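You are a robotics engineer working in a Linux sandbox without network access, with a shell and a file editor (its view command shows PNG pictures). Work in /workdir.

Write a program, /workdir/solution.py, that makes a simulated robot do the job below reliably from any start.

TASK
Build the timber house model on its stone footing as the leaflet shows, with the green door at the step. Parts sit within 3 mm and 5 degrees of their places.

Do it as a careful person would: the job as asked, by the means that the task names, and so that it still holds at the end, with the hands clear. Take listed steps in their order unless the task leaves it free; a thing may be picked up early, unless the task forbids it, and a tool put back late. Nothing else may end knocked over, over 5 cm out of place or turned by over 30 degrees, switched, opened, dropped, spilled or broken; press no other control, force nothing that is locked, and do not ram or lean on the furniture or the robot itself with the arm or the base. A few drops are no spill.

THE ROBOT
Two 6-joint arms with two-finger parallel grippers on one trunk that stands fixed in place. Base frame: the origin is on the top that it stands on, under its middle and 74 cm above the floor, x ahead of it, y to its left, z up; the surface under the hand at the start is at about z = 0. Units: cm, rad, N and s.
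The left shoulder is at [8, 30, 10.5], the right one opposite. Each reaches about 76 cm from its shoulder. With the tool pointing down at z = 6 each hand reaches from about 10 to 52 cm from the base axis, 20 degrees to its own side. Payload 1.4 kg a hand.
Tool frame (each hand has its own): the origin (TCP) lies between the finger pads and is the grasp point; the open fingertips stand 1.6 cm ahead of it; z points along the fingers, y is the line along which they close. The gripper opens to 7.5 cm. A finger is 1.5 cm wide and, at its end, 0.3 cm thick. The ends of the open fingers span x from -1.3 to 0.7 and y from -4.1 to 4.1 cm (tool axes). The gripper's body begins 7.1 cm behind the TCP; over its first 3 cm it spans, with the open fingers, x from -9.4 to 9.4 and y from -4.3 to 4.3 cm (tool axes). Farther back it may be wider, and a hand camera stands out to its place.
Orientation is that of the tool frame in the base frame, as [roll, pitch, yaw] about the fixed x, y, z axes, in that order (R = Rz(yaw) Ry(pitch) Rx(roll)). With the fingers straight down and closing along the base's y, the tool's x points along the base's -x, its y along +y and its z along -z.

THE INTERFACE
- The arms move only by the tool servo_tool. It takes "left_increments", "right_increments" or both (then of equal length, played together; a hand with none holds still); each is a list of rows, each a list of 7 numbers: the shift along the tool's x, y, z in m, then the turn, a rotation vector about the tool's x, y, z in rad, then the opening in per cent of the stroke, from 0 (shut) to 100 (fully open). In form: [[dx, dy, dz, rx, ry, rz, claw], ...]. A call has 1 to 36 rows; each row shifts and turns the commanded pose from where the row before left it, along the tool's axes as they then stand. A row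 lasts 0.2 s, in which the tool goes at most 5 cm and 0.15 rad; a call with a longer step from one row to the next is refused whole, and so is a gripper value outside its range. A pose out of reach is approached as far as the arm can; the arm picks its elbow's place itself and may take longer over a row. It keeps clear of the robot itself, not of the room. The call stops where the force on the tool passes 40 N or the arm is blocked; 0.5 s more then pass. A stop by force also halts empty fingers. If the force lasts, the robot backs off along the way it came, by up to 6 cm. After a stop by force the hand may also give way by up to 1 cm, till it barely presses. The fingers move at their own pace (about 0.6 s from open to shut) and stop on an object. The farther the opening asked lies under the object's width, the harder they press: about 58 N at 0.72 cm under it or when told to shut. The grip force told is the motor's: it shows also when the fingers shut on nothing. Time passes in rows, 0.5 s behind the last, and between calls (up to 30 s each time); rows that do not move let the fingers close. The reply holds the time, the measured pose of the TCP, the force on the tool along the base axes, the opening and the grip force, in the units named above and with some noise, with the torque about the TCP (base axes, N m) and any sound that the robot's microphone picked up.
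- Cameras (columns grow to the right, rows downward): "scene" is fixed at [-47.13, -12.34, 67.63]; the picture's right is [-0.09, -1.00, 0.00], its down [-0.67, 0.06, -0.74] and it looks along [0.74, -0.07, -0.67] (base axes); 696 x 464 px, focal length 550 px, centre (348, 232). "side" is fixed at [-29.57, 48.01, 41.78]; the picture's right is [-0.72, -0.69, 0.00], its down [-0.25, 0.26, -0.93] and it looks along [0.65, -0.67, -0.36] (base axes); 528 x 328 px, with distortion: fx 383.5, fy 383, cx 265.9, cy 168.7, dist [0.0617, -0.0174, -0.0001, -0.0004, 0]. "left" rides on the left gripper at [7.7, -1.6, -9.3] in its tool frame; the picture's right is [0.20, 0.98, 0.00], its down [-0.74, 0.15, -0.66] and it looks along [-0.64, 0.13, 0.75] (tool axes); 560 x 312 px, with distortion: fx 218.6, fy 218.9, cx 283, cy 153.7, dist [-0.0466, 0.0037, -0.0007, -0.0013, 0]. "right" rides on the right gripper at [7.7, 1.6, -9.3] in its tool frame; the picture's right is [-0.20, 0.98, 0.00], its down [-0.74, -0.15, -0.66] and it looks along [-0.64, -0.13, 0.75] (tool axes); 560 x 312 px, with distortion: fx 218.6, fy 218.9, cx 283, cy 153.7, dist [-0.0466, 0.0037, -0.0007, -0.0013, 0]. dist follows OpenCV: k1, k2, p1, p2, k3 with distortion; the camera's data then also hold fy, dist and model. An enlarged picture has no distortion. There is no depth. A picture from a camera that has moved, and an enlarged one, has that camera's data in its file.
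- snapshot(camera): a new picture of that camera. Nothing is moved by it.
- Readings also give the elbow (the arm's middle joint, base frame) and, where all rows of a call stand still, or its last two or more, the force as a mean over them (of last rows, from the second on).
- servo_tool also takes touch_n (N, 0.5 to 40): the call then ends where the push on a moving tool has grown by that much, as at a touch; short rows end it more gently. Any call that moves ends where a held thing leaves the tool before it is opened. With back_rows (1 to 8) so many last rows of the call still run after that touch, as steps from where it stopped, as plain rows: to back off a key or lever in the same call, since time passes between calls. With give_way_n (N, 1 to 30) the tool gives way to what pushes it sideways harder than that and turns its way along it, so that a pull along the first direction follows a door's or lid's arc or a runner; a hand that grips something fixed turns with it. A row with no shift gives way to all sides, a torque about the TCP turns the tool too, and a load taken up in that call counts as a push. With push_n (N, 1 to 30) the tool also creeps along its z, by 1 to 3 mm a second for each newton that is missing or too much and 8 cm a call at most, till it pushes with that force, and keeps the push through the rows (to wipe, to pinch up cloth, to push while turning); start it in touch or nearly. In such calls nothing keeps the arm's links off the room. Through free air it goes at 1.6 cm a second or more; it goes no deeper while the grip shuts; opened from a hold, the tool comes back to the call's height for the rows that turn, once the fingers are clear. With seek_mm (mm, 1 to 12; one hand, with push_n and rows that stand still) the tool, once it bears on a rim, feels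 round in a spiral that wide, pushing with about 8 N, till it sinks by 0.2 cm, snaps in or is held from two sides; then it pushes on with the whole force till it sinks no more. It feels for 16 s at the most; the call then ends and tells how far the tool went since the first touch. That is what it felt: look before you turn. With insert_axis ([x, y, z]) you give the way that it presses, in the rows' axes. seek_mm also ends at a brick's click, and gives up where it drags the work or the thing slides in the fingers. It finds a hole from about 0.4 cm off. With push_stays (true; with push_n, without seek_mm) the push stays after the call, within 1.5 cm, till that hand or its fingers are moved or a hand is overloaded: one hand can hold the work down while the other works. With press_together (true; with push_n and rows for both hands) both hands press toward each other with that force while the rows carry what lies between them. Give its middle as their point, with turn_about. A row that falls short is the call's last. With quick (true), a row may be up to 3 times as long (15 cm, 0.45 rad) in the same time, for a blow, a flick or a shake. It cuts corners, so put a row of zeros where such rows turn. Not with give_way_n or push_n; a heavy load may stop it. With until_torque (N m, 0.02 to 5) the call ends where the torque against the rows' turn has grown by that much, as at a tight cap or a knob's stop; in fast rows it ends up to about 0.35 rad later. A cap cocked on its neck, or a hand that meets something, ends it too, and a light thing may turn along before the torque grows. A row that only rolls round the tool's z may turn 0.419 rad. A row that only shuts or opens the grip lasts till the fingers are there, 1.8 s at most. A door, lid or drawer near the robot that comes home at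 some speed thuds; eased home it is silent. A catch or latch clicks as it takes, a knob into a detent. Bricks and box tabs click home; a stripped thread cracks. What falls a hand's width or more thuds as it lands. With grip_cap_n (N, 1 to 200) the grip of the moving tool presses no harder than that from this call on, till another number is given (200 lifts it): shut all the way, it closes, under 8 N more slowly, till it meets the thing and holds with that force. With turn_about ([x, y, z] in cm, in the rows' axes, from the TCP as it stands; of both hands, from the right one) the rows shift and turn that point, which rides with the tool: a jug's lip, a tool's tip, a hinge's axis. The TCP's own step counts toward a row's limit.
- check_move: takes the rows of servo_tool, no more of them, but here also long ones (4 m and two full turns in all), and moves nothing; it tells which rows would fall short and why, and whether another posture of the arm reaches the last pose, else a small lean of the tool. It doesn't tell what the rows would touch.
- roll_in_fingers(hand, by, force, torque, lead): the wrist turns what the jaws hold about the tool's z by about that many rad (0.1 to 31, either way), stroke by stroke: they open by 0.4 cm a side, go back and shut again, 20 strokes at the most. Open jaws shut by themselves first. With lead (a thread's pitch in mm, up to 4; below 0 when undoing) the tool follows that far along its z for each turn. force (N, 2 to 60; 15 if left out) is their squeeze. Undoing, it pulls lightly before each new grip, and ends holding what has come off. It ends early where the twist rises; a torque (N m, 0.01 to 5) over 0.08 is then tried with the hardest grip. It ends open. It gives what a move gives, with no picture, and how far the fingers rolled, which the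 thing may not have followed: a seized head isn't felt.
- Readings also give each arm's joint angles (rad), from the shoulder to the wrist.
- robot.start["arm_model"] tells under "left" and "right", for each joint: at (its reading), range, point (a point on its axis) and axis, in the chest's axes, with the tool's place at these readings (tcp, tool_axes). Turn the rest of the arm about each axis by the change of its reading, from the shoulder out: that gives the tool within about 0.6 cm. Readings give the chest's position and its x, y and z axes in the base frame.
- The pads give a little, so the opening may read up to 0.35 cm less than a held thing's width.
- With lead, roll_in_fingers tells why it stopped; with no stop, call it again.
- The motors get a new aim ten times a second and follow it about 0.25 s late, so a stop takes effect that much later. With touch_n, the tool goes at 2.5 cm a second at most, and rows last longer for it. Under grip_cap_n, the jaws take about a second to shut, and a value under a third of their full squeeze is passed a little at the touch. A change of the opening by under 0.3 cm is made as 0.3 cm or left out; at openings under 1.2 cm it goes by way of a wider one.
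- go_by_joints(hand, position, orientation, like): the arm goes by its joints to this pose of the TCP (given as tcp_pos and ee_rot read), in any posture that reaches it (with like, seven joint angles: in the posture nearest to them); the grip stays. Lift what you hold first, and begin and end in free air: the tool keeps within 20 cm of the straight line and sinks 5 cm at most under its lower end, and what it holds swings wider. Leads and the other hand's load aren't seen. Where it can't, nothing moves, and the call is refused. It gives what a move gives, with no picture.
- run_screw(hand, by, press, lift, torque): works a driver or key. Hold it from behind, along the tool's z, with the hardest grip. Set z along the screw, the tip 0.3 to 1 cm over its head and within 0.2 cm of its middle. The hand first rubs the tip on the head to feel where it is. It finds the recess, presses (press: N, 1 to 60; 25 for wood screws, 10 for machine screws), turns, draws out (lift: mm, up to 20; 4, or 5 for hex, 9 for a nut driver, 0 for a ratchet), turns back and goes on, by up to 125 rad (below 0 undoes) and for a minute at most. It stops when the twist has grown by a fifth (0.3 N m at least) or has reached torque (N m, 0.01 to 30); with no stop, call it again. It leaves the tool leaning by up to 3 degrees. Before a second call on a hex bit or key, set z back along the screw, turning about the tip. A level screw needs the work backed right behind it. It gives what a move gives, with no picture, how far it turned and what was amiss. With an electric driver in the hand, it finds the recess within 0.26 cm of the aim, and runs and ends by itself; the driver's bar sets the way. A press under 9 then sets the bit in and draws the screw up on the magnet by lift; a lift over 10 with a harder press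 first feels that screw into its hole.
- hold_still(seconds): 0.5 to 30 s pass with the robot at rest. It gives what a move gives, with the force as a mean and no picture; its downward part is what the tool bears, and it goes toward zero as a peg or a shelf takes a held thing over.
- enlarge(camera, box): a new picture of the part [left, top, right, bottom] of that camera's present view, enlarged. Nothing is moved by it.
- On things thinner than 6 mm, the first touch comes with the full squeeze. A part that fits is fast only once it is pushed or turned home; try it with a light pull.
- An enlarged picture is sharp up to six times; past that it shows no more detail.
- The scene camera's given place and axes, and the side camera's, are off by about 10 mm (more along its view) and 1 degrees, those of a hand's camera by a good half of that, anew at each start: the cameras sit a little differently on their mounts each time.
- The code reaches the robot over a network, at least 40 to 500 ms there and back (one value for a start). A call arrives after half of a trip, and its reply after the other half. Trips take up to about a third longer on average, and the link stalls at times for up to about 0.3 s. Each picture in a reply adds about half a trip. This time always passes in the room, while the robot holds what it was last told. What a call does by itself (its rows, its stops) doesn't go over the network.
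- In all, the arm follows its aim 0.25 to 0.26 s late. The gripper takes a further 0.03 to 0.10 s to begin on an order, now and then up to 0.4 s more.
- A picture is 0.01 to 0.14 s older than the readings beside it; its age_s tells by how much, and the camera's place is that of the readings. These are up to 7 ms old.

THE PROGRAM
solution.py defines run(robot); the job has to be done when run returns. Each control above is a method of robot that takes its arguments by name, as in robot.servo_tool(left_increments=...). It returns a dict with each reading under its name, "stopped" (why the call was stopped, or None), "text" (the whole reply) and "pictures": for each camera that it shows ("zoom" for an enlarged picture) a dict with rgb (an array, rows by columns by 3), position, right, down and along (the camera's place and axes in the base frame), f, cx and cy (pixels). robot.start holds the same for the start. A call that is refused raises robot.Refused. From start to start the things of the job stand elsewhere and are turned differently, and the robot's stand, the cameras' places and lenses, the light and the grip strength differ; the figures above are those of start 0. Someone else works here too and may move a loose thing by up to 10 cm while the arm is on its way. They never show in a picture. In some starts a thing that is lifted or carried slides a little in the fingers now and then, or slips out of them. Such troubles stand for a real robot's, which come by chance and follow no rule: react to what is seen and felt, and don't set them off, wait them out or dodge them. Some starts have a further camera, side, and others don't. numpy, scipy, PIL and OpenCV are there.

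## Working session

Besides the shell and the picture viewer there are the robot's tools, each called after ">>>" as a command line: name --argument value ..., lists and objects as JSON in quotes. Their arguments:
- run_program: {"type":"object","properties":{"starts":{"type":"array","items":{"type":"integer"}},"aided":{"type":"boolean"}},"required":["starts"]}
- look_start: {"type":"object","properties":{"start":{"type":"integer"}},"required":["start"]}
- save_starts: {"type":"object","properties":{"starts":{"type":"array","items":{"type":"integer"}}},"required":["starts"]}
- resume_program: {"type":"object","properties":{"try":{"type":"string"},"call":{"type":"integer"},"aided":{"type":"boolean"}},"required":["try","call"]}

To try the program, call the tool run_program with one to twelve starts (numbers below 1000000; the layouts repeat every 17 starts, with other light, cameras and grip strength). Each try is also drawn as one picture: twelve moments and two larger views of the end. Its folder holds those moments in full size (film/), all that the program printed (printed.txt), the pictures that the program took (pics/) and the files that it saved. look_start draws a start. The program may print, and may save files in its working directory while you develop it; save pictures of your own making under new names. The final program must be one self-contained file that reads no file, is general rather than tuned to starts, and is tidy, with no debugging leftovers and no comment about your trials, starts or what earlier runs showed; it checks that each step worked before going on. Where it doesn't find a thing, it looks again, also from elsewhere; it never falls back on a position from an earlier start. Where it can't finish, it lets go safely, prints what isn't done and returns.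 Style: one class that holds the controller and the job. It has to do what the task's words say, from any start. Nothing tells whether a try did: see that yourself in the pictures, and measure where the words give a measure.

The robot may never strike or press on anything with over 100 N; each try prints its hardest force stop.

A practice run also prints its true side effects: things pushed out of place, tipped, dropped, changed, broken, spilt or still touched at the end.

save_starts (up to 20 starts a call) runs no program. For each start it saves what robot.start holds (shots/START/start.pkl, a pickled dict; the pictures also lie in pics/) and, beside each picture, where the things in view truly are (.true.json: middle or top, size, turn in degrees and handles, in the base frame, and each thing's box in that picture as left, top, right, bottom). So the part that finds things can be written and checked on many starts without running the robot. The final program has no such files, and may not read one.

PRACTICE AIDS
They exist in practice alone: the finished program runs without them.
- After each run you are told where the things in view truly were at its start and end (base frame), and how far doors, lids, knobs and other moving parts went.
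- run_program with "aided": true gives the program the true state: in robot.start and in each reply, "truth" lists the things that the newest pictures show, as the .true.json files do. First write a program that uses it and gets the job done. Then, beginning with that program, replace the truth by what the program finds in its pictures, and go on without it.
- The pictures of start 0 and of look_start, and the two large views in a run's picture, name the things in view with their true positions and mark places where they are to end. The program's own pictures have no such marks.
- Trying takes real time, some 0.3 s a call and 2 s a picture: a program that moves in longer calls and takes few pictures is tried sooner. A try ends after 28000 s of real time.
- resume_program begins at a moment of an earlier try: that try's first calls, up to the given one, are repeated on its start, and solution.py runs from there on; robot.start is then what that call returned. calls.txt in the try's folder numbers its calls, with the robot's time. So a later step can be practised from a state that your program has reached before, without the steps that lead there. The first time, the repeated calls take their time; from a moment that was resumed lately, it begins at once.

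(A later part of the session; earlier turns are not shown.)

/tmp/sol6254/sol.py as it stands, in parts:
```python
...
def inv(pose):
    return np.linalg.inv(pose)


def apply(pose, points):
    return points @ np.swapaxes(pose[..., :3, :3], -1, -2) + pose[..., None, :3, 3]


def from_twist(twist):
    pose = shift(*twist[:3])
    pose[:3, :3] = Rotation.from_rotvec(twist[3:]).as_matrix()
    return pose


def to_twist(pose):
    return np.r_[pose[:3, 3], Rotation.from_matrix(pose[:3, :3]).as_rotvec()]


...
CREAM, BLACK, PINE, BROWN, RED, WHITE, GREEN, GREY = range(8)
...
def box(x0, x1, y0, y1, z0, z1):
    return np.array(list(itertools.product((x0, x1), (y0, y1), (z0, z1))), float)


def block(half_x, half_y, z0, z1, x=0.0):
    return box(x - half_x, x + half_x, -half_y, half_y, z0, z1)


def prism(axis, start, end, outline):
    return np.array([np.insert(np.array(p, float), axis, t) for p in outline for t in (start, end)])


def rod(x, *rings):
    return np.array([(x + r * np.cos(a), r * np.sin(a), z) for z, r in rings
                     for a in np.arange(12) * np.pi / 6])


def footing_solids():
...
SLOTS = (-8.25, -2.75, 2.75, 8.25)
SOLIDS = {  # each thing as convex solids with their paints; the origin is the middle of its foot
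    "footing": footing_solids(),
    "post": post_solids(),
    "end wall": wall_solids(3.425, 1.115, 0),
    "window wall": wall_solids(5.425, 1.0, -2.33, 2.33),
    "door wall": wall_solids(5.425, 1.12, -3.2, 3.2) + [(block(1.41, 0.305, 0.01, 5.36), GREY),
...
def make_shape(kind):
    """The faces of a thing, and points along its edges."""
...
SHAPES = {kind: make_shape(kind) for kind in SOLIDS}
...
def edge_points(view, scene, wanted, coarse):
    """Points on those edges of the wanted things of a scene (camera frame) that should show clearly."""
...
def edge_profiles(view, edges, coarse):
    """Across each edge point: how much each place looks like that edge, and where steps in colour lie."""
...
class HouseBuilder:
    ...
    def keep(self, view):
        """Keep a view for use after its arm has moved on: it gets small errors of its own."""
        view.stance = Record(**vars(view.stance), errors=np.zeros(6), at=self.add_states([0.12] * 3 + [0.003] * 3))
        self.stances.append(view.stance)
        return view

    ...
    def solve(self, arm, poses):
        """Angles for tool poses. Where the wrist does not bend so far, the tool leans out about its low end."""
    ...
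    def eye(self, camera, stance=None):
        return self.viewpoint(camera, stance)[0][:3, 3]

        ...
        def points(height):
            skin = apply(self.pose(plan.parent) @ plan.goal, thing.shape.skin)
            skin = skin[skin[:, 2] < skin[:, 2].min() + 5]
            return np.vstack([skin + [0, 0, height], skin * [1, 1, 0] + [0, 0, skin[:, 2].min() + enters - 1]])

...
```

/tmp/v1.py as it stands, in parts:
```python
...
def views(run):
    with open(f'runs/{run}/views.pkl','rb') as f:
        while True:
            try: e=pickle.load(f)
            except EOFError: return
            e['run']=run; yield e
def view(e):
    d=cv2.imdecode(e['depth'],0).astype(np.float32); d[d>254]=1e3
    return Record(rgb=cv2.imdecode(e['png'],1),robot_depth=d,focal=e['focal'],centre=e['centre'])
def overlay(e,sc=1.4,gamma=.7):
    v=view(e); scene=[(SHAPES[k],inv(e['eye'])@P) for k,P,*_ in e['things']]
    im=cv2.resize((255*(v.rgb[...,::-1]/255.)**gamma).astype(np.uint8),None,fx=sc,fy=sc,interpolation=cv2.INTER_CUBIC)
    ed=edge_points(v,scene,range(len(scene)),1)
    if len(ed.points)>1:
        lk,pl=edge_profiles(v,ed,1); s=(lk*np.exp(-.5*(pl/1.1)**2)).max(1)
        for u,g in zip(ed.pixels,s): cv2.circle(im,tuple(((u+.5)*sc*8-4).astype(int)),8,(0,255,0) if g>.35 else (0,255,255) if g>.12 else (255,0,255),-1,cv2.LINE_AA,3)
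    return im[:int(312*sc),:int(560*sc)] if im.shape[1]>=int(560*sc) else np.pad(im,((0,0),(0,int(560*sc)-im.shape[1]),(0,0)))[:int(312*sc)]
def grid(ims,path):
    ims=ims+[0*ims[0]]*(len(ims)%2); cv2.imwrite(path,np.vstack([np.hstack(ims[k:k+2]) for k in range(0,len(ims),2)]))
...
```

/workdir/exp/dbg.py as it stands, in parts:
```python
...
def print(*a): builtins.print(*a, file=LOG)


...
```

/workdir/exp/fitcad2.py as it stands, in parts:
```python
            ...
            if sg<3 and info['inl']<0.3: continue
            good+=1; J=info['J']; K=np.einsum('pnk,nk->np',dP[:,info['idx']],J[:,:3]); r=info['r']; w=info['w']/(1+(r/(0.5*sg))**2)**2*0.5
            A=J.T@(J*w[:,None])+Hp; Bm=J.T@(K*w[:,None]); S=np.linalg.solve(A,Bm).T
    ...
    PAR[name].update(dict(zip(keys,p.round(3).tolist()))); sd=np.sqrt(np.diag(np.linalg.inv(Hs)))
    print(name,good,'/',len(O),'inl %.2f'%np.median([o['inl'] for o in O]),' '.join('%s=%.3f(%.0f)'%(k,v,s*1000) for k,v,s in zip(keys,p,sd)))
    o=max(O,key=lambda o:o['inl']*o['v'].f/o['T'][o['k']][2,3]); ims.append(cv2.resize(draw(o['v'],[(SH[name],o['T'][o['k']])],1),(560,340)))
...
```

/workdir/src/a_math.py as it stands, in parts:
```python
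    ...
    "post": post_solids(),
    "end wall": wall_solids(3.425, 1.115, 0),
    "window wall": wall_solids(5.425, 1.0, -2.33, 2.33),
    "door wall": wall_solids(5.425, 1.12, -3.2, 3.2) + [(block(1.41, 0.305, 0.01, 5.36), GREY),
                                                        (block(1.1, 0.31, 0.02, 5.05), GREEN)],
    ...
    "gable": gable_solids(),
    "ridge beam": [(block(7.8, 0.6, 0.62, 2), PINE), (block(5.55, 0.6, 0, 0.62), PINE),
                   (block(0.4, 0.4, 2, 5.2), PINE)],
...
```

View /workdir/v/a.png

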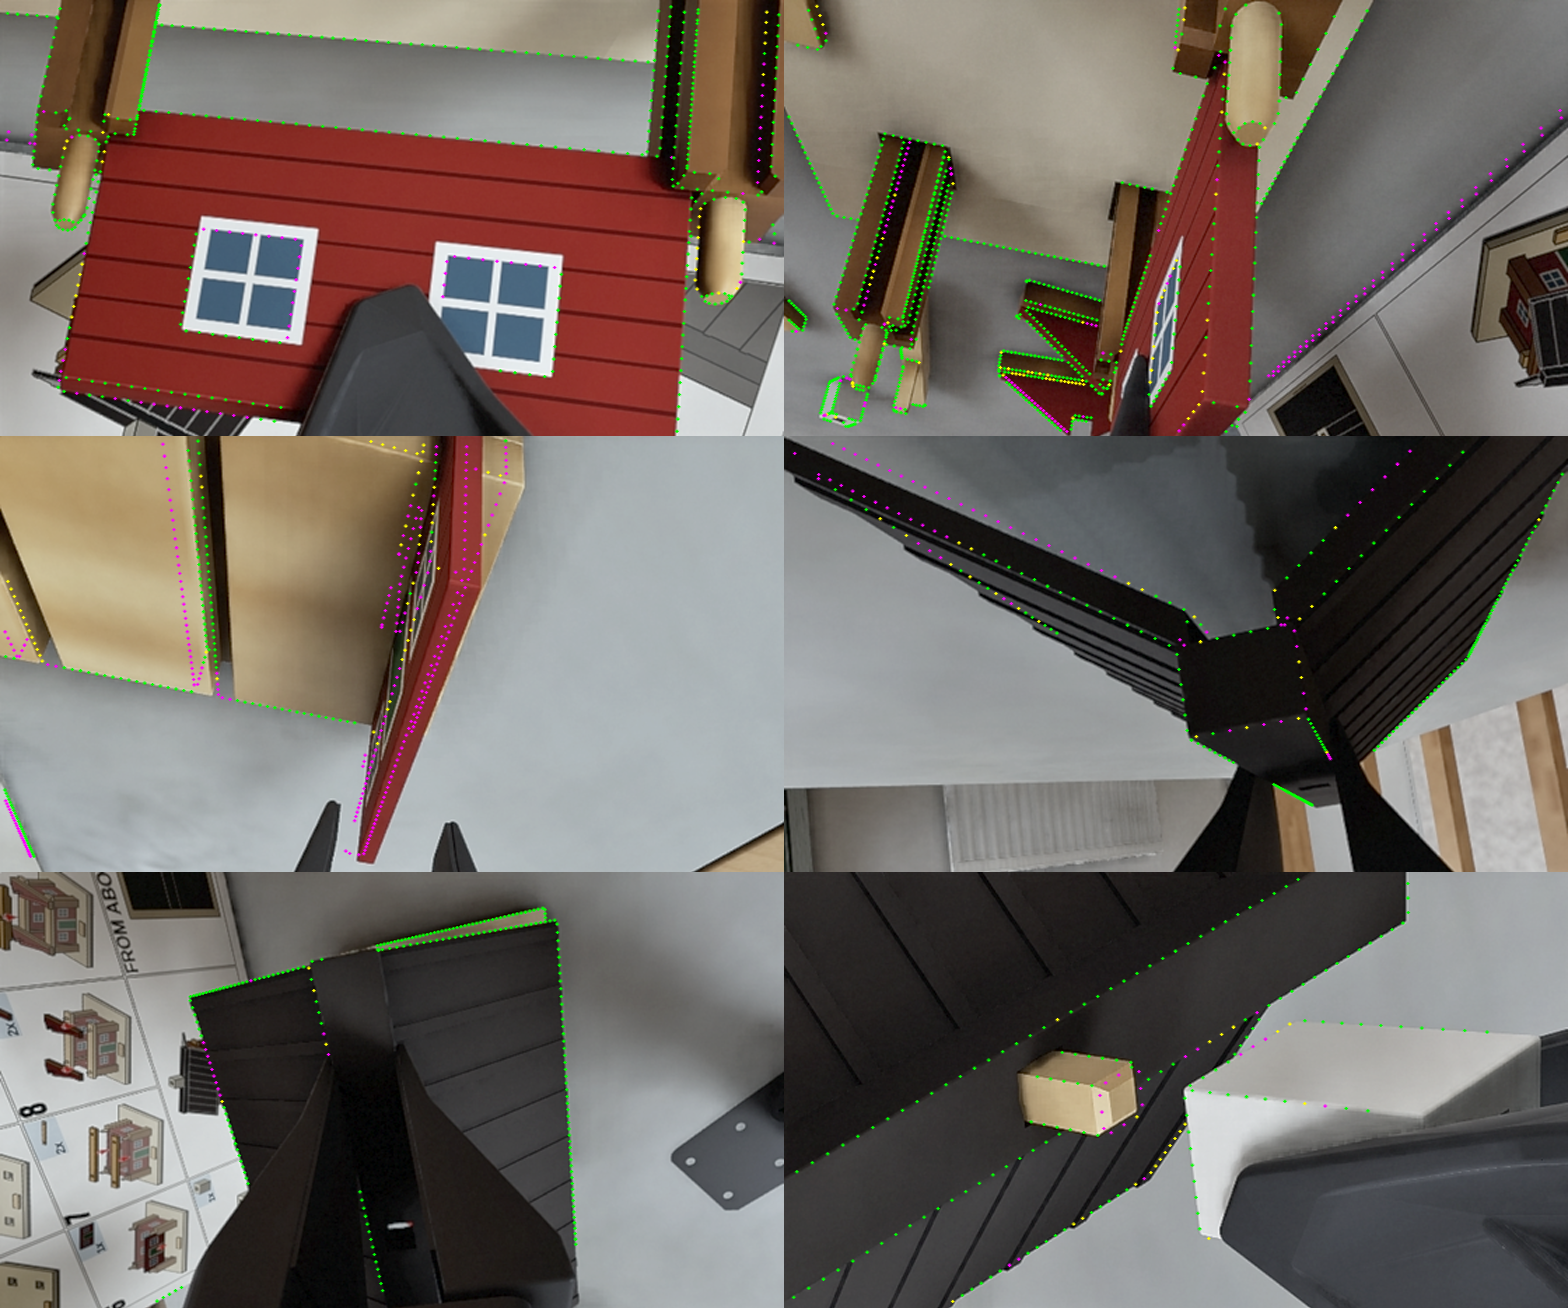

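```bash
cd /workdir && cp /tmp/v1.py exp/v1.py && cat > exp/refit.py <<'E'
import sys; sys.path.insert(0,'/workdir/exp')
from v1 import *
def wall(L,H,t,hw,z0,z1,xs): return [(block(L,t,0,H),RED)]+[(block(hw,t+.005,z0,z1,x),GREY) for x in xs]
def rack(w,L,H,s,zb,c):
    cuts=[-L]+[y+s*k for y in SLOTS for k in(-1,1)]+[L]
    return [(block(w,L,0,zb),PINE)]+[(box(-w,w,a,b,zb,H),PINE) for a,b in zip(cuts[::2],cuts[1::2])]
M={
'end wall':(lambda L=3.425,H=6.5,t=.3,hw=1.25,z0=2.6,z1=5.2:wall(L,H,t,hw,z0,z1,[0])),
'window wall':(lambda L=5.425,H=6.5,t=.3,hw=1.12,z0=2.6,z1=5.2,x=2.3:wall(L,H,t,hw,z0,z1,[-x,x])),
'door wall':(lambda L=5.425,H=6.5,t=.3,hw=1.12,z0=2.6,z1=5.2,x=3.2,dw=1.41,dz=5.36,gw=1.1,gz=5.05:wall(L,H,t,hw,z0,z1,[-x,x])+[(block(dw,t+.005,.01,dz),GREY),(block(gw,t+.01,.02,gz),GREEN)]),
'rack':(lambda w=4.2,L=9.9,H=2.3,s=.38,zb=.6:rack(w,L,H,s,zb,0)),
'leaflet':(lambda y0=-9.65,y1=5.65,t=.3,b0=-9.65,b1=9.65,bz=.3,bw=21,fx=10.5,fz=18,fy=9.65:[(prism(0,-21,21,[(y0,0),(y0+t,0),(y1+t,26.5),(y1,26.5)]),WHITE),(box(-bw,bw,b0,b1,0,bz),WHITE)]+[(prism(0,x-.15,x+.15,[(y0+.4,bz),(fy,bz),(y0+.2+(y1-y0)*fz/26.5,fz)]),WHITE) for x in(-fx,fx)]),
'roof':(lambda L=8.6,w=.9,zu=5,H=6.4,ye=6.88,Y=7.2,ze=.47,zc=5.03,yi=.6,zi=4.53:[(block(L,w,zu,H),BLACK)]+[(prism(0,-L,L,[(ye*s,0),(Y*s,ze),(w*s,zc),(yi*s,zi)]),BLACK) for s in(-1,1)]),
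'ridge beam':(lambda L=7.8,w=.6,zk=.62,zb=2,k=5.55,p=.4,zc=4.95,pt=.27,H=5.2:[(block(L,w,zk,zb),PINE),(block(k,w,0,zk),PINE),(np.vstack([block(p,p,zb,zc),block(pt,pt,H,H)[::2]]),PINE)]),
'footing':(lambda X=10,Y=8,zb=.8,sx=1.78,s0=-7.38,s1=-5.82,sz=2.5:footing_solids()[:-2]+[(block(X,Y,0,zb),BLACK),(box(-sx,sx,s0,s1,2,sz),PINE)]),
'gable':(lambda w=1,L=5.8,zb=1.2,t=.4,n=.65,zn=3.45,n2=.8,H=4.7,zc=4.55,l=5.8:[(block(w,L,0,zb),BROWN),(block(t,n,zb,zn),RED)]+[(prism(0,-t,t,[(n*s,zb),(l*s,zb),(n2*s,H),(n*s,zc)]),RED) for s in(-1,1)]),
'plate':(lambda L=7.6,w=.985,H=1,r=.41,x=6:[(block(L,w,0,H),PINE)]+[(rod(a,(-.005,r),(H+.005,r)),BLACK) for a in(-x,x)]),
'chimney':(lambda w=1.1,H=3,a=.46:[(block(w,w,0,H),WHITE),(block(a,a,-.005,H+.005),BLACK)]),
}
import inspect
ALL=[e for r in os.environ.get('RUNS','022_start17 022_start14 022_start2 022_start11').split() for e in views(r) if e['cam'] in('left','right')]
for kind in sys.argv[1:]:
    kind=kind.replace('_',' '); f=M[kind]; keys=list(inspect.signature(f).parameters); p0=np.array([v.default for v in inspect.signature(f).parameters.values()],float); p=p0.copy()
    fixture=kind in('rack','leaflet')
    O=[(e,i) for e in ALL for i,t in enumerate(e['things']) if t[0]==kind and t[2]>(6 if fixture else 12) and (fixture or t[3]>.45) and e['focal']/np.linalg.norm((inv(e['eye'])@t[1]@[*SHAPES[kind].middle,1])[:3])>(5 if fixture else 14)]
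    rng=np.random.default_rng(0); O=[O[k] for k in rng.permutation(len(O))[:70]]; V=[view(e) for e,i in O]
    P=[e['things'][i][1].copy() for e,i in O]; P0=[x.copy() for x in P]
    sd=np.array([.35,.35,.04,.003,.003,.012]) if fixture else np.array([.06,.06,.06,.01,.01,.01])
    for gate in(.3,.2,.14,.1,.07,.05,.04):
        SOLIDS[kind]=f(*p); sh=SHAPES[kind]=make_shape(kind)
        C=np.vstack([c for c,_ in sh.solids]); dC=np.array([(np.vstack([c for c,_ in f(*(p+1e-3*d))])-C)/1e-3 for d in np.eye(len(p))])
        own=np.concatenate([[k]*len(c) for k,(c,_) in enumerate(sh.solids)]); I,J=np.nonzero(np.triu(own[:,None]==own,1)); E=C[J]-C[I]; Ln=np.linalg.norm(E,axis=1)+1e-9
        t=((sh.points[:,None]-C[I])*E).sum(-1)/Ln**2; d=np.linalg.norm(C[I]+t.clip(0,1)[...,None]*E-sh.points[:,None],axis=-1)+np.abs(Ln-sh.lengths[:,None]); m=d.argmin(1); t=t[range(len(m)),m]
        dP=dC[:,I[m]]*(1-t[:,None])+dC[:,J[m]]*t[:,None]
        H=np.eye(len(p))*30; g=-30*(p-p0); hit=[]; keep=[]
        for n,((e,i),v) in enumerate(zip(O,V)):
            scene=[(SHAPES[k],inv(e['eye'])@(P[n] if j==i else T)) for j,(k,T,*_) in enumerate(e['things'])]
            ed=edge_points(v,scene,[i],1)
            if len(ed.points)<8: continue
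            lk,pl=edge_profiles(v,ed,1); gp=np.maximum(gate*v.focal/ed.points[:,2],1.1); sc=lk*np.exp(-.5*(pl/gp[:,None])**2); b=sc.argmax(1); r=pl[range(len(b)),b]
            hit.append(np.average(np.minimum(2*(lk*np.exp(-.5*(pl/1.2)**2)).max(1),1),weights=ed.weights))
            ground=(apply(e['eye'],ed.points)[:,2]<.15)&(ed.paints.min(1)<0)
            w=ed.weights*sc.max(1)/(.35**2+(.012*v.focal/ed.points[:,2])**2)/(1+(r/gp*1.5)**2)*np.where(ground,.3,1)
            T=scene[i][1]; loc=apply(inv(T),ed.points); idx=cdist(loc,sh.points).argmin(1)
            push=np.c_[ed.normals,-(ed.normals*ed.points[:,:2]).sum(1)/ed.points[:,2]]*v.focal/ed.points[:,2:]@T[:3,:3]
            Jp=np.c_[push,np.cross(loc,push)]; K=np.einsum('pnk,nk->np',dP[:,idx],push)
            A=Jp.T@(Jp*w[:,None])+np.diag(sd**-2.); B=Jp.T@(K*w[:,None]); a=Jp.T@(w*r)-to_twist(inv(P0[n])@P[n])/sd**2; Sx=np.linalg.solve(A,B).T
            H+=K.T@(K*w[:,None])-Sx@B; g+=K.T@(w*r)-Sx@a; keep.append((n,A,B,a))
        dp=np.linalg.solve(H,g); p+=dp
        for n,A,B,a in keep: P[n]=P[n]@from_twist(np.linalg.solve(A,a-B@dp))
        if gate==.3: h0=np.mean(hit)
    print(kind,len(O),'hit %.2f->%.2f'%(h0,np.mean(hit)),' '.join('%s=%.3f(%.0f)'%x for x in zip(keys,p,1000*np.sqrt(np.diag(inv(H))))),'mean off',np.mean([to_twist(inv(a)@b) for a,b in zip(P0,P)],0)[:3],flush=True)
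    ims=[]
    for n in np.argsort([-e['things'][i][2] for e,i in O])[[0,5,12,20] if len(O)>20 else [0,1,2,3]]:
        e,i=O[n]; e=dict(e,things=[(k,P[n] if j==i else T) for j,(k,T,*_) in enumerate(e['things'])]); ims.append(overlay(e))
    grid(ims,'v/r_%s.png'%kind.split()[0])
E
(./py exp/refit.py end_wall window_wall door_wall rack leaflet > /tmp/o1 2>&1 & ./py exp/refit.py roof ridge_beam footing gable plate chimney > /tmp/o2 2>&1; wait; cat /tmp/o1 /tmp/o2)
```

```text
end wall 70 hit 0.66->0.93 L=3.420(6) H=6.490(8) t=0.288(2) hw=1.109(3) z0=2.433(6) z1=5.086(9) mean off [0. 0. 0.]
window wall 70 hit 0.77->0.94 L=5.409(7) H=6.490(8) t=0.285(1) hw=1.119(2) z0=2.432(6) z1=5.084(8) x=2.195(3) mean off [-0.  0.  0.]
door wall 70 hit 0.84->0.92 L=5.440(5) H=6.481(9) t=0.282(1) hw=1.116(2) z0=2.430(7) z1=5.070(8) x=3.199(3) dw=1.409(3) dz=5.321(10) gw=1.101(3) gz=5.030(11) mean off [-0.  0.  0.]
rack 70 hit 0.54->0.83 w=4.478(4) L=9.845(5) H=2.199(7) s=0.378(2) zb=0.633(18) mean off [ 0.02  0.01 -0.  ]
leaflet 70 hit 0.60->0.70 y0=-9.643(51) y1=5.703(60) t=0.351(9) b0=-9.656(46) b1=9.733(56) bz=0.301(12) bw=20.962(32) fx=10.676(77) fz=18.004(169) fy=9.654(116) mean off [ 0.    0.01 -0.  ]
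roof 70 hit 0.85->0.92 L=8.585(8) w=0.890(1) zu=4.968(10) H=6.350(9) ye=7.174(13) Y=7.175(6) ze=0.621(12) zc=4.974(9) yi=0.587(5) zi=4.513(10) mean off [-0.01  0.   -0.01]
ridge beam 70 hit 0.82->0.88 L=7.793(6) w=0.595(2) zk=0.629(7) zb=1.974(5) k=5.549(7) p=0.408(3) zc=5.072(22) pt=0.354(21) H=5.163(23) mean off [ 0.  0. -0.]
footing 70 hit 0.91->0.93 X=9.941(7) Y=7.995(8) zb=0.793(14) sx=1.755(5) s0=-7.378(5) s1=-5.808(6) sz=2.498(6) mean off [-0. -0. -0.]
gable 70 hit 0.90->0.92 w=0.982(3) L=5.788(6) zb=1.205(6) t=0.402(2) n=0.642(5) zn=3.402(9) n2=0.791(4) H=4.657(9) zc=4.506(19) l=5.816(7) mean off [ 0. -0.  0.]
plate 70 hit 0.91->0.92 L=7.582(8) w=0.990(2) H=0.987(4) r=0.425(3) x=6.015(8) mean off [-0.  0.  0.]
chimney 27 hit 0.77->0.78 w=1.094(2) H=2.983(6) a=0.460(3) mean off [0. 0. 0.]
```

```bash
cd /workdir && ls && wc -l src/*.py exp/dbg.py && cat mk && cat src/a_math.py
```

```text
dev.py
ed.py
exp
lg
mk
mont.py
pics
py
runs
shots
solution.py
src
start0
v
   433 src/a_math.py
   164 src/b_pic.py
   289 src/c_filter.py
   249 src/d_move.py
   399 src/e_find.py
   103 src/f_plan.py
   239 src/g_job.py
   146 exp/dbg.py
  2022 total
#!/bin/bash
cd /workdir; cat src/*.py exp/dbg.py > solution.py; [ -n "$1" ] && cat exp/$1.py >> solution.py; python3 -m pyflakes solution.py 2>/dev/null; python3 -c "import ast;ast.parse(open('solution.py').read())"
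"""Build the timber house model with two arms and their cameras.

The parts are known solids. A Kalman filter fits their edges to the pictures and so
estimates both where they are and how far the arms' readings are off. Each part is
looked at, picked with a grasp that also suits its place, lined up by eye, lowered
and checked. Units: cm, rad, N.
"""
import itertools
from types import SimpleNamespace as Record

import cv2
import numpy as np
from scipy.linalg import block_diag
from scipy.ndimage import distance_transform_edt, gaussian_filter1d, maximum_filter, maximum_filter1d
from scipy.sparse.csgraph import dijkstra
from scipy.spatial import ConvexHull
from scipy.spatial.distance import cdist
from scipy.spatial.transform import Rotation

DEG = np.pi / 180


# ---------------------------------------------------------------- rigid motions

def turn(axis, angle):
    angle = np.asarray(angle, float)
    pose = np.zeros(angle.shape + (4, 4)) + np.eye(4)
    i, j = (axis + 1) % 3, (axis + 2) % 3
    pose[..., i, i] = pose[..., j, j] = np.cos(angle)
    pose[..., j, i], pose[..., i, j] = np.sin(angle), -np.sin(angle)
    return pose


def shift(x=0.0, y=0.0, z=0.0):
    offset = np.stack(np.broadcast_arrays(x, y, z), -1)
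    pose = np.zeros(offset.shape[:-1] + (4, 4)) + np.eye(4)
    pose[..., :3, 3] = offset
    return pose


def frame(axes, origin=(0, 0, 0)):
    """The pose whose x, y and z axes lie nearest to the three given ones."""
    left, _, right = np.linalg.svd(np.transpose(axes))
    pose = shift(*origin)
    pose[:3, :3] = left @ right
    return pose


def inv(pose):
    return np.linalg.inv(pose)


def apply(pose, points):
    return points @ np.swapaxes(pose[..., :3, :3], -1, -2) + pose[..., None, :3, 3]


def from_twist(twist):
    pose = shift(*twist[:3])
    pose[:3, :3] = Rotation.from_rotvec(twist[3:]).as_matrix()
    return pose


def to_twist(pose):
    return np.r_[pose[:3, 3], Rotation.from_matrix(pose[:3, :3]).as_rotvec()]


def angle_of(pose):
    return np.arccos(np.clip((np.trace(pose, axis1=-2, axis2=-1) - 2) / 2, -1, 1))


def nudged(pose, twist):
    """The pose moved by a twist that is given along the base's axes, about the pose's origin."""
    return shift(*pose[:3, 3]) @ from_twist(twist) @ shift(*-pose[:3, 3]) @ pose


def adjoint(pose):
    """Takes a small twist in the pose's own axes to the base frame."""
    rotation = pose[:3, :3]
    lever = np.cross(pose[:3, 3], rotation.T).T
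    return np.block([[rotation, lever], [np.zeros((3, 3)), rotation]])


def unit(vectors):
    return vectors / np.maximum(np.linalg.norm(vectors, axis=-1, keepdims=True), 1e-9)


# ---------------------------------------------------------------- the robot

JOINT_AXES = (2, 1, 1, 1, 0, 2)
JOINT_OFFSETS = shift(np.array([0, 2, 0, -6, 0, 0]), 0, np.array([0, 0, 26.4, 24.5, 7.4, 0]))
TCP = shift(4.4, 0, 16.62)
LOWER = np.array([-2.583, -1.536, 0.035, -1.536, -1.536, -2.059])
UPPER = np.array([2.583, 2.059, 3.054, 1.536, 1.536, 2.059])
FRICTION = np.array([0.006, 0.010, 0.012, 0.005, 0.010, 0.010])  # how far a joint trails its aim
LEAD = np.array([0.0035, 0.010, 0.0055, 0.005, 0.005, 0.0045])  # by how much its aim must lead a moving joint
LEAD_BIAS = np.array([0, -0.003, 0.0045, -0.004, 0, 0])
SIDEWAYS = np.array([True, False, False, False, True, True])    # the joints that rest in a plumb move
LINK_MASSES = np.array([0, 1.47, 0.98, 0.47, 0.4, 0.7])
LINK_CENTRES = np.array([[0, 0, 0], [0, 0, 13], [-5, 0, 12], [0, 0, 5], [0, 0, 2], [0.5, 0, 6]])
LEVERS = np.array([40, 40, 35, 22, 18, 10])                     # how far the hand moves for a joint's turn
PARKED = np.array([0, -0.35, 1.3, 1.45, 0, 0])
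MARGIN = 2.0                                                    # kept around the arm on its way
OVERHANG = 16                                                   # how far the hands go beyond the things
STROKE = 7.5
EMPTY = 0.25                                                    # fingers this close hold nothing
ROW_UNITS = np.array([100, 100, 100, 1, 1, 1])

# What the filter learns of an arm, six numbers each: (expected value, spread).
ARM_ERRORS = (
    ([0, 0.005, 0, 0, 0, 0], [0.015, 0.025, 0.025, 0.045, 0.045, 0.045]),        # joint zeros
    ([0, 0.0012, 0.0004, 0.006, 0.013, 0], [1e-4, 1e-3, 1e-3, 6e-3, 0.01, 1e-4]),  # sag per N m
    ([0.45, 0.07, 0.05, 0.1, 0.08, 0.14], [0.15, 0.06, 0.06, 0.1, 0.08, 0.1]),  # play per lag
    ([0] * 6, [0.001, 0.001, 0.0012, 0.0015, 0.0015, 0.0015]),                  # the rest
    ([0, 0, 0, 0, -0.012, 0], [0.9, 0.5, 0.35, 0.009, 0.013, 0.002]),           # shoulder's place
    ([0] * 6, [0.45, 0.45, 0.9, 0.01, 0.01, 0.01]),                             # camera's mount
)

# The robot's bulk as balls (x, y, z, radius), link by link.
LINK_BALLS = (
    [(0, 0, -6, 3.9), (2, 0, 0, 3.7)],
    [(0, 0, z, 3.8) for z in (5, 9, 13, 17, 21)] + [(0, 0, 26.4, 5)],
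    [(-4, 0, 3, 4.8), (-6, 0, 24.5, 4.5)] + [(-6, 0, z, 3.7) for z in (7, 11, 15, 19)],
    [(-3.5, 0, 2, 3.8), (-5, 0, 7.4, 4.2)],
    [(0, 0, 0, 4)],
)
HAND_BALLS = ([(x, y, -7.5, 1.7) for x in (-8.4, -5.8, -3.2, -0.6) for y in (-3.4, -1.1, 1.1, 3.4)]
              + [(-4.4, 0, z, 3.4) for z in (-11, -14)] + [(-8.4, 0, -9.8, 1.8)]
              + [(x, 0, -11.8, 1.3) for x in (0, 2, 4, 6)])
FINGER_ROWS = ((1.3, -0.9, 0.3), (0.7, -1.5, 0.36), (0, -2.2, 0.46), (-0.8, -3, 0.6),  # z, far x, radius
               (-1.8, -4, 0.8), (-3, -5.4, 1), (-4.5, -8, 1.3), (-6, -9.6, 1.5))
FINGER_BALLS = np.array([(x, r, z, r) for z, far, r in FINGER_ROWS
                         for x in np.linspace(0.7 - r, far + r, 2 + int((0.7 - far - 2 * r) / (1.3 * r)))])
STAND_BALLS = np.array([(0, 0, 2, 5), (0, 0, 8, 4), (-13, 0, 65, 7.5)]  # the mast and the arms' feet
                       + [(max(-0.38 * (z - 8), -15), 0, z, 2.7) for z in range(12, 61, 3)]
                       + [(x, y0 + y, -0.8, 2.3) for x in (4, 8) for y0 in (-30, 30) for y in (-8.5, -6, 6, 8.5)])


def link_poses(angles):
    """The six links in the shoulder's frame; the angles may come in any array of sixes."""
    poses, pose = [], np.eye(4)
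    for k, axis in enumerate(JOINT_AXES):
        pose = pose @ JOINT_OFFSETS[k] @ turn(axis, angles[..., k])
        poses.append(pose)
    return np.stack(poses, -3)


def forward(angles):
    return link_poses(angles)[..., 5, :, :] @ TCP


def inverse(pose):
    """Joint angles for tool poses in the shoulder's frame; nan where out of reach."""
    upper, fore, bend = 26.4, np.hypot(24.5, 6), np.arctan2(6, 24.5)
    wrist = (pose @ inv(TCP))[..., :3, 3]
    pan = np.arctan2(wrist[..., 1], wrist[..., 0])
    rest = turn(2, -pan) @ pose
    pitch = np.arctan2(rest[..., 0, 2], rest[..., 2, 2]) % (2 * np.pi)
    out = np.hypot(wrist[..., 0], wrist[..., 1]) - 2 - 7.4 * np.sin(pitch)
    up = wrist[..., 2] - 7.4 * np.cos(pitch)
    cosine = (out ** 2 + up ** 2 - upper ** 2 - fore ** 2) / (2 * upper * fore)
    elbow = np.arccos(np.where(np.abs(cosine) < 1, cosine, np.nan))
    lean = np.arctan2(out, up) - np.arctan2(fore * np.sin(elbow), upper + fore * cosine)
    return np.stack([pan, lean, elbow + bend, pitch - lean - elbow - bend,
                     -np.arcsin(np.clip(rest[..., 1, 2], -1, 1)),
                     np.arctan2(rest[..., 1, 0], rest[..., 1, 1])], -1)


def joint_room(angles):
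    """How far the angles are from joint limits and from a straight or locked arm."""
    room = np.minimum(angles - LOWER, UPPER - angles) - [0, 0, 0.45, 0, 0.2, 0]
    wrist = link_poses(angles)[..., 4, :2, 3]
    off_axis = (wrist[..., 0] * np.cos(angles[..., 0]) + wrist[..., 1] * np.sin(angles[..., 0]) - 9) / 20
    return np.nan_to_num(np.minimum(room.min(-1), off_axis), nan=-1)


def gravity_torques(angles):
    poses = link_poses(angles)
    centres = apply(poses, LINK_CENTRES[:, None])[..., 0, :]
    torques = []
    for k, axis in enumerate(JOINT_AXES):
        lever = LINK_MASSES[k:] @ (centres[..., k:, :] - poses[..., k, None, :3, 3])
        torques.append((np.cross(lever, [0, 0, -0.0981]) * poses[..., k, :3, axis]).sum(-1))
    return np.stack(torques, -1)


# ---------------------------------------------------------------- the parts

CREAM, BLACK, PINE, BROWN, RED, WHITE, GREEN, GREY = range(8)
PAINTS = (  # hue, least and most brightness, tolerance
    ((1, 0.92, 0.785), 18, 250, 0.035), ((1, 0.97, 0.97), 0, 48, 0.12),
    ((1, 0.77, 0.48), 18, 255, 0.06), ((1, 0.58, 0.32), 6, 190, 0.06),
    ((1, 0.25, 0.22), 6, 190, 0.13), ((1, 0.99, 0.97), 75, 255, 0.035),
    ((0.35, 1, 0.5), 12, 160, 0.15), ((1, 1, 1), 28, 255, 0.04))


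def box(x0, x1, y0, y1, z0, z1):
    return np.array(list(itertools.product((x0, x1), (y0, y1), (z0, z1))), float)


def block(half_x, half_y, z0, z1, x=0.0):
    return box(x - half_x, x + half_x, -half_y, half_y, z0, z1)


def prism(axis, start, end, outline):
    return np.array([np.insert(np.array(p, float), axis, t) for p in outline for t in (start, end)])


def rod(x, *rings):
    return np.array([(x + r * np.cos(a), r * np.sin(a), z) for z, r in rings
                     for a in np.arange(12) * np.pi / 6])


def footing_solids():
    solids = [(block(4.97, 8, 0.8, 2), CREAM)]
    for side in (-1, 1):
        span = (0, 6 * side - 1.03, 6 * side + 1.03)
        solids.append((box(7.03 * side, 10 * side, -8, 8, 0.8, 2), CREAM))
        solids.append((prism(*span, [(s * y, z) for s in (-1, 1)
                                     for y, z in ((2.96, 0.8), (2.96, 1.86), (2.85, 2))]), CREAM))
        solids += [(prism(*span, [(8 * s, 0.8), (8 * s, 2), (5.15 * s, 2), (5.04 * s, 1.86),
                                  (5.04 * s, 0.8)]), CREAM) for s in (-1, 1)]
    return solids + [(block(10, 8, 0, 0.8), BLACK), (box(-1.78, 1.78, -7.38, -5.82, 2, 2.5), PINE)]


def post_solids():
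    lip = [(-1, 0), (-0.355, 0), (-0.355, 7.65), (-0.5, 7.8), (-1, 7.8)]
    corner = np.vstack([box(0.355, 1, 0.355, 1, 0, 7.65), box(0.5, 1, 0.5, 1, 7.8, 7.8)[::2]])
    return [(box(-1, 0.5, -1, 0.5, 0, 7.8), BROWN), (prism(0, 0.5, 1, lip), BROWN),
            (prism(1, 0.5, 1, lip), BROWN), (corner, BROWN),
            (rod(0, (7.8, 0.355), (9.45, 0.355), (9.8, 0.2)), PINE)]


def wall_solids(half_length, half_window, *windows):
    return [(block(half_length, 0.3, 0, 6.5), RED)] + [
        (block(half_window, 0.305, 2.74, 5.11, x), GREY) for x in windows]


def gable_solids():
    return [(block(1, 5.8, 0, 1.2), BROWN), (block(0.4, 0.65, 1.2, 3.45), RED)] + [
        (prism(0, -0.4, 0.4, [(0.65 * s, 1.2), (5.8 * s, 1.2), (0.8 * s, 4.7), (0.65 * s, 4.55)]), RED)
        for s in (-1, 1)]


def roof_solids():
    return [(block(8.6, 0.9, 5, 6.4), BLACK)] + [
        (prism(0, -8.6, 8.6, [(6.88 * s, 0), (7.2 * s, 0.47), (0.9 * s, 5.03), (0.6 * s, 4.53)]), BLACK)
        for s in (-1, 1)]


def rack_solids():
    cuts = [-9.75] + [y + 0.38 * s for y in SLOTS for s in (-1, 1)] + [9.75]
    return [(block(4.5, 9.75, 0, 0.6), PINE)] + [
        (box(-4.5, 4.5, a, b, 0.6, 2.55), PINE) for a, b in zip(cuts[::2], cuts[1::2])]


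SLOTS = (-8.25, -2.75, 2.75, 8.25)
SOLIDS = {  # each thing as convex solids with their paints; the origin is the middle of its foot
    "footing": footing_solids(),
    "post": post_solids(),
    "end wall": wall_solids(3.425, 1.115, 0),
    "window wall": wall_solids(5.425, 1.0, -2.33, 2.33),
    "door wall": wall_solids(5.425, 1.12, -3.2, 3.2) + [(block(1.41, 0.305, 0.01, 5.36), GREY),
                                                        (block(1.1, 0.31, 0.02, 5.05), GREEN)],
    "plate": [(block(7.6, 0.985, 0, 1), PINE)] + [(rod(x, (-0.005, 0.41), (1.005, 0.41)), BLACK)
                                                  for x in (-6, 6)],
    "gable": gable_solids(),
    "ridge beam": [(block(7.8, 0.6, 0.62, 2), PINE), (block(5.55, 0.6, 0, 0.62), PINE),
                   (block(0.4, 0.4, 2, 5.2), PINE)],
    "roof": roof_solids(),
    "chimney": [(block(1.1, 1.1, 0, 3), WHITE), (block(0.46, 0.46, -0.005, 3.005), BLACK)],
    "rack": rack_solids(),
    "full rack": rack_solids() + [(box(-3.425, 3.425, y - 0.3, y + 0.3, 0.6, 7.1), RED) for y in SLOTS],
    "leaflet": [(prism(0, -21, 21, [(-9.65, 0), (-9.35, 0), (5.95, 26.5), (5.65, 26.5)]), WHITE),
                (block(21, 9.65, 0, 0.3), WHITE)]
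    + [(prism(0, x - 0.15, x + 0.15, [(-9.2, 0.3), (9.65, 0.3), (1, 18)]), WHITE) for x in (-10.5, 10.5)],
}


def depths(shape, points):
    """For each point and solid: how far outside of it the point lies (at least)."""
    return np.maximum.reduceat(points @ shape.planes[:, :3].T + shape.planes[:, 3], shape.first, axis=-1)


def make_shape(kind):
    """The faces of a thing, and points along its edges."""
    planes, paints, points, ways, lengths = [], [], [], [], []
    for corners, paint in SOLIDS[kind]:
        faces = np.unique(ConvexHull(corners).equations.round(6), axis=0)
        planes.append(faces)
        paints += [paint] * len(faces)
        on_face = np.abs(corners @ faces[:, :3].T + faces[:, 3]) < 1e-4
        for i, j in itertools.combinations(range(len(corners)), 2):
            if (on_face[i] & on_face[j]).sum() >= 2:
                edge = corners[j] - corners[i]
                count = int(np.clip(round(np.linalg.norm(edge) / 0.25), 1, 60))
                points += list(corners[i] + np.outer(np.arange(count) + 0.5, edge / count))
                ways += [unit(edge)] * count
                lengths += [np.linalg.norm(edge)] * count
    corners = np.vstack([c for c, _ in SOLIDS[kind]])
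    sizes = [len(p) for p in planes]
    shape = Record(planes=np.vstack(planes), first=np.cumsum([0] + sizes[:-1]), paints=np.array(paints),
                   solid=np.repeat(np.arange(len(sizes)), sizes), corners=corners,
                   solids=SOLIDS[kind], low=corners.min(0), high=corners.max(0))
    shape.middle, shape.radius = (shape.low + shape.high) / 2, np.linalg.norm(shape.high - shape.low) / 2

    # Keep only edges that show: not those buried, or where two solids of one paint lie flush.
    points, ways, lengths = np.array(points), np.array(ways), np.array(lengths)
    across = unit(np.cross(ways, [0.31, 0.52, 0.79]))
    around = np.arange(24)[:, None, None] * np.pi / 12
    depth = depths(shape, points + 0.003 * (across * np.cos(around) + np.cross(ways, across) * np.sin(around)))
    inside, paint = depth.min(-1) < 0, shape.paints[shape.first][depth.argmin(-1)]
    mixed = np.where(inside, paint, -1).max(0) > np.where(inside, paint, 99).min(0)
    shows = np.flatnonzero((inside.sum(0) < 24) & ((inside.sum(0) != 12) | mixed))
    shows = shows[np.sort(np.unique((points[shows] * 20).round(), axis=0, return_index=True)[1])]
    shape.points, shape.ways, shape.lengths = points[shows], ways[shows], lengths[shows]
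    shape.steps = shape.lengths / np.clip((shape.lengths / 0.25).round(), 1, 60)
    shape.skin = shape.points[np.unique((shape.points / 1.2).round(), axis=0, return_index=True)[1]]
    if kind == "footing":  # the sockets' walls lie in deep shade
        upright = np.abs(shape.planes[:, 2]) < 0.1
        shape.paints[upright & (np.abs(shape.planes[:, 3]) < 7.5) & (shape.paints == CREAM)] = BLACK
    return shape


SHAPES = {kind: make_shape(kind) for kind in SOLIDS}
FALLEN = {"gable": [(1, 99.7)], "roof": [(0, 136.6), (1, 90), (0, 180)], "footing": [], "leaflet": [],
          "rack": [], "full rack": []}


def fallen_rests(kind):
    """The ways in which a thing can lie when it does not stand upright."""
    shape = SHAPES[kind]
    tipped = [turn(axis, angle * DEG) @ shift(*-shape.middle) for axis, angle in FALLEN.get(kind, [(0, 90)])]
    return [shift(z=-apply(pose, shape.corners)[:, 2].min()) @ pose for pose in tipped]


def lookalikes(kind, pose):
    """The pose, and others that the paints alone do not tell from it."""
    yaws = {"post": (0, 30, 60), "chimney": (0, 30, 60), "leaflet": (0, 180)}.get(kind, [0])
    if pose[2, 2] < 0.9:
        yaws = (0, 90, 180, 270) if kind == "end wall" else (0, 180)
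    middle = shift(*apply(pose, SHAPES[kind].middle[None])[0])
    return [middle @ turn(2, yaw * DEG) @ inv(middle) @ pose for yaw in yaws]


def cast(scene, rays):
    """Where rays from the origin first meet the scene, a list of (shape, pose)."""
    hit = Record(depth=np.full(len(rays), 1e3), paint=np.full(len(rays), -1), normal=np.zeros((len(rays), 3)))
    headings = unit(rays)
    for shape, pose in scene:
        middle = pose[:3, :3] @ shape.middle + pose[:3, 3]
        near = np.flatnonzero(middle @ middle - (headings @ middle) ** 2 < shape.radius ** 2)
        if not len(near):
            continue
        normals = shape.planes[:, :3] @ pose[:3, :3].T
        slope = rays[near] @ normals.T + 1e-12
        reach = (normals @ pose[:3, 3] - shape.planes[:, 3]) / slope
        entering = np.where(slope < 0, reach, -1e9)
        enter = np.maximum.reduceat(entering, shape.first, axis=1)
        leave = np.minimum.reduceat(np.where(slope > 0, reach, 1e9), shape.first, axis=1)
        enter[(enter > leave) | (enter < 0)] = 1e9
        nearer = enter.min(1) < hit.depth[near]
        near, enter = near[nearer], enter[nearer]
        face = np.where(shape.solid == enter.argmin(1)[:, None], entering[nearer], -1e9).argmax(1)
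        hit.depth[near], hit.paint[near], hit.normal[near] = enter.min(1), shape.paints[face], normals[face]
    return hit


def distance(scene, points, limit=9.0):
    """How far the points are from the scene at least, up to the limit."""
    flat = points.reshape(-1, 3)
    least = np.full(len(flat), limit)
    for shape, pose in scene:
        middle = pose[:3, :3] @ shape.middle + pose[:3, 3]
        near = np.flatnonzero(((flat - middle) ** 2).sum(1) < (shape.radius + limit) ** 2)
        local = apply(inv(pose), flat[near])
        rough = np.linalg.norm(np.maximum(np.abs(local - shape.middle) - shape.high + shape.middle, 0), axis=1)
        close = rough < least[near]
        fine = depths(shape, local[close]).min(-1)
        near = near[close]
        least[near] = np.minimum(least[near], np.where(fine > 0, np.maximum(fine, rough[close]), fine))
    return least.reshape(points.shape[:-1])


# ---------------------------------------------------------------- the job

STEPS = [(kind, shift(x, y, z) @ turn(2, yaw * DEG)) for kind, x, y, z, yaw in (  # in the footing's frame
    ("post", -6, 4, 0.8, 270), ("post", 6, 4, 0.8, 180), ("post", -6, -4, 0.8, 0), ("post", 6, -4, 0.8, 90),
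    ("window wall", 0, 4, 2, 0), ("end wall", -6, 0, 2, 90), ("end wall", 6, 0, 2, 90),
    ("door wall", 0, -4, 2, 0), ("plate", 0, 4, 8.6, 0), ("plate", 0, -4, 8.6, 0),
    ("gable", -6, 0, 9.6, 0), ("gable", 6, 0, 9.6, 0), ("ridge beam", 0, 0, 12.4, 0),
    ("roof", 0, 0, 9.8, 0), ("chimney", 0, 0, 16.2, 0))]
TIP = np.array([-0.3, 0, 1.3])  # the middle of the fingertips


def make_part(symmetry, passes, enters, *grips, skews=(0,)):
    """How a part is handled.

    It looks the same so many times in a turn. Coming down to its place, it passes the top of what is
    around it at one height and enters its fit at another. Each grip gives the part's axis along which
    the fingers close, its width there, and places for the fingertips, the best first.
    """
    grasps = []
    for axis, width, places in grips:
        closing = (turn(2, np.pi / 2), np.eye(4), turn(0, np.pi / 2))[axis]
        for place, skew, flip, tilt in itertools.product(places, skews, (0, 180), np.arange(0, 360, 7.5) * DEG):
            pose = shift(*place) @ closing @ shift(z=0.55 * abs(np.sin(tilt))) @ turn(2, (flip + skew) * DEG)
            drawback = 0.08 * np.linalg.norm(np.subtract(place, places[0])) + 0.1 * abs(skew)
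            grasps.append((pose @ turn(1, tilt) @ shift(*-TIP), width, drawback, skew == 0))
    poses, widths, drawbacks, square = map(np.array, zip(*grasps))
    return Record(turns=turn(2, np.arange(symmetry) * 2 * np.pi / symmetry), passes=passes, enters=enters,
                  grasps=poses, widths=widths, drawbacks=drawbacks, square=square)


def along_x(offsets, *heights):
    return [(x, 0, z) for z in heights for offset in (0, *offsets) for x in {offset, -offset}]


PARTS = {
    "post": make_part(1, 1.2, 1.2, *[(axis, 2, along_x([], 4.8, 6)) for axis in (0, 1)]),
    "end wall": make_part(2, 8.6, 6.6, (1, 0.6, along_x([1], 4.2, 2.8))),
    "window wall": make_part(2, 8.6, 6.6, (1, 0.6, along_x([2.5], 4.2, 2.7))),
    "door wall": make_part(2, 8.6, 6.6, (1, 0.6, along_x([2.5], 4.2, 2.7))),
    "plate": make_part(2, 2, 2, (1, 1.97, along_x([2, 4], 0.5))),
    "gable": make_part(2, 1, 1, (0, 0.8, [(0, y, 2.35) for y in (0, -1.2, 1.2)])),
    "ridge beam": make_part(2, 1.9, 1.9, (1, 1.2, along_x([2, 4], 0.8))),
    "roof": make_part(2, 7.85, 2.9, (1, 1.8, along_x([2.5, 5], 5.55)), skews=(0, -15, 15)),
    "chimney": make_part(4, 1.4, 1.4, *[(axis, 2.2, along_x([], 1, 1.5)) for axis in (0, 1)]),
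}
LOOSE_HEIGHT = 11  # no loose part stands higher
HOVER = 1.8      # how far above its first obstacle a hand or part arrives
LEEWAY = 1.8     # how much wider than a part the fingers open
GRIP_FORCE = 35
TOUCH_FORCE = 14  # ends a move down
```

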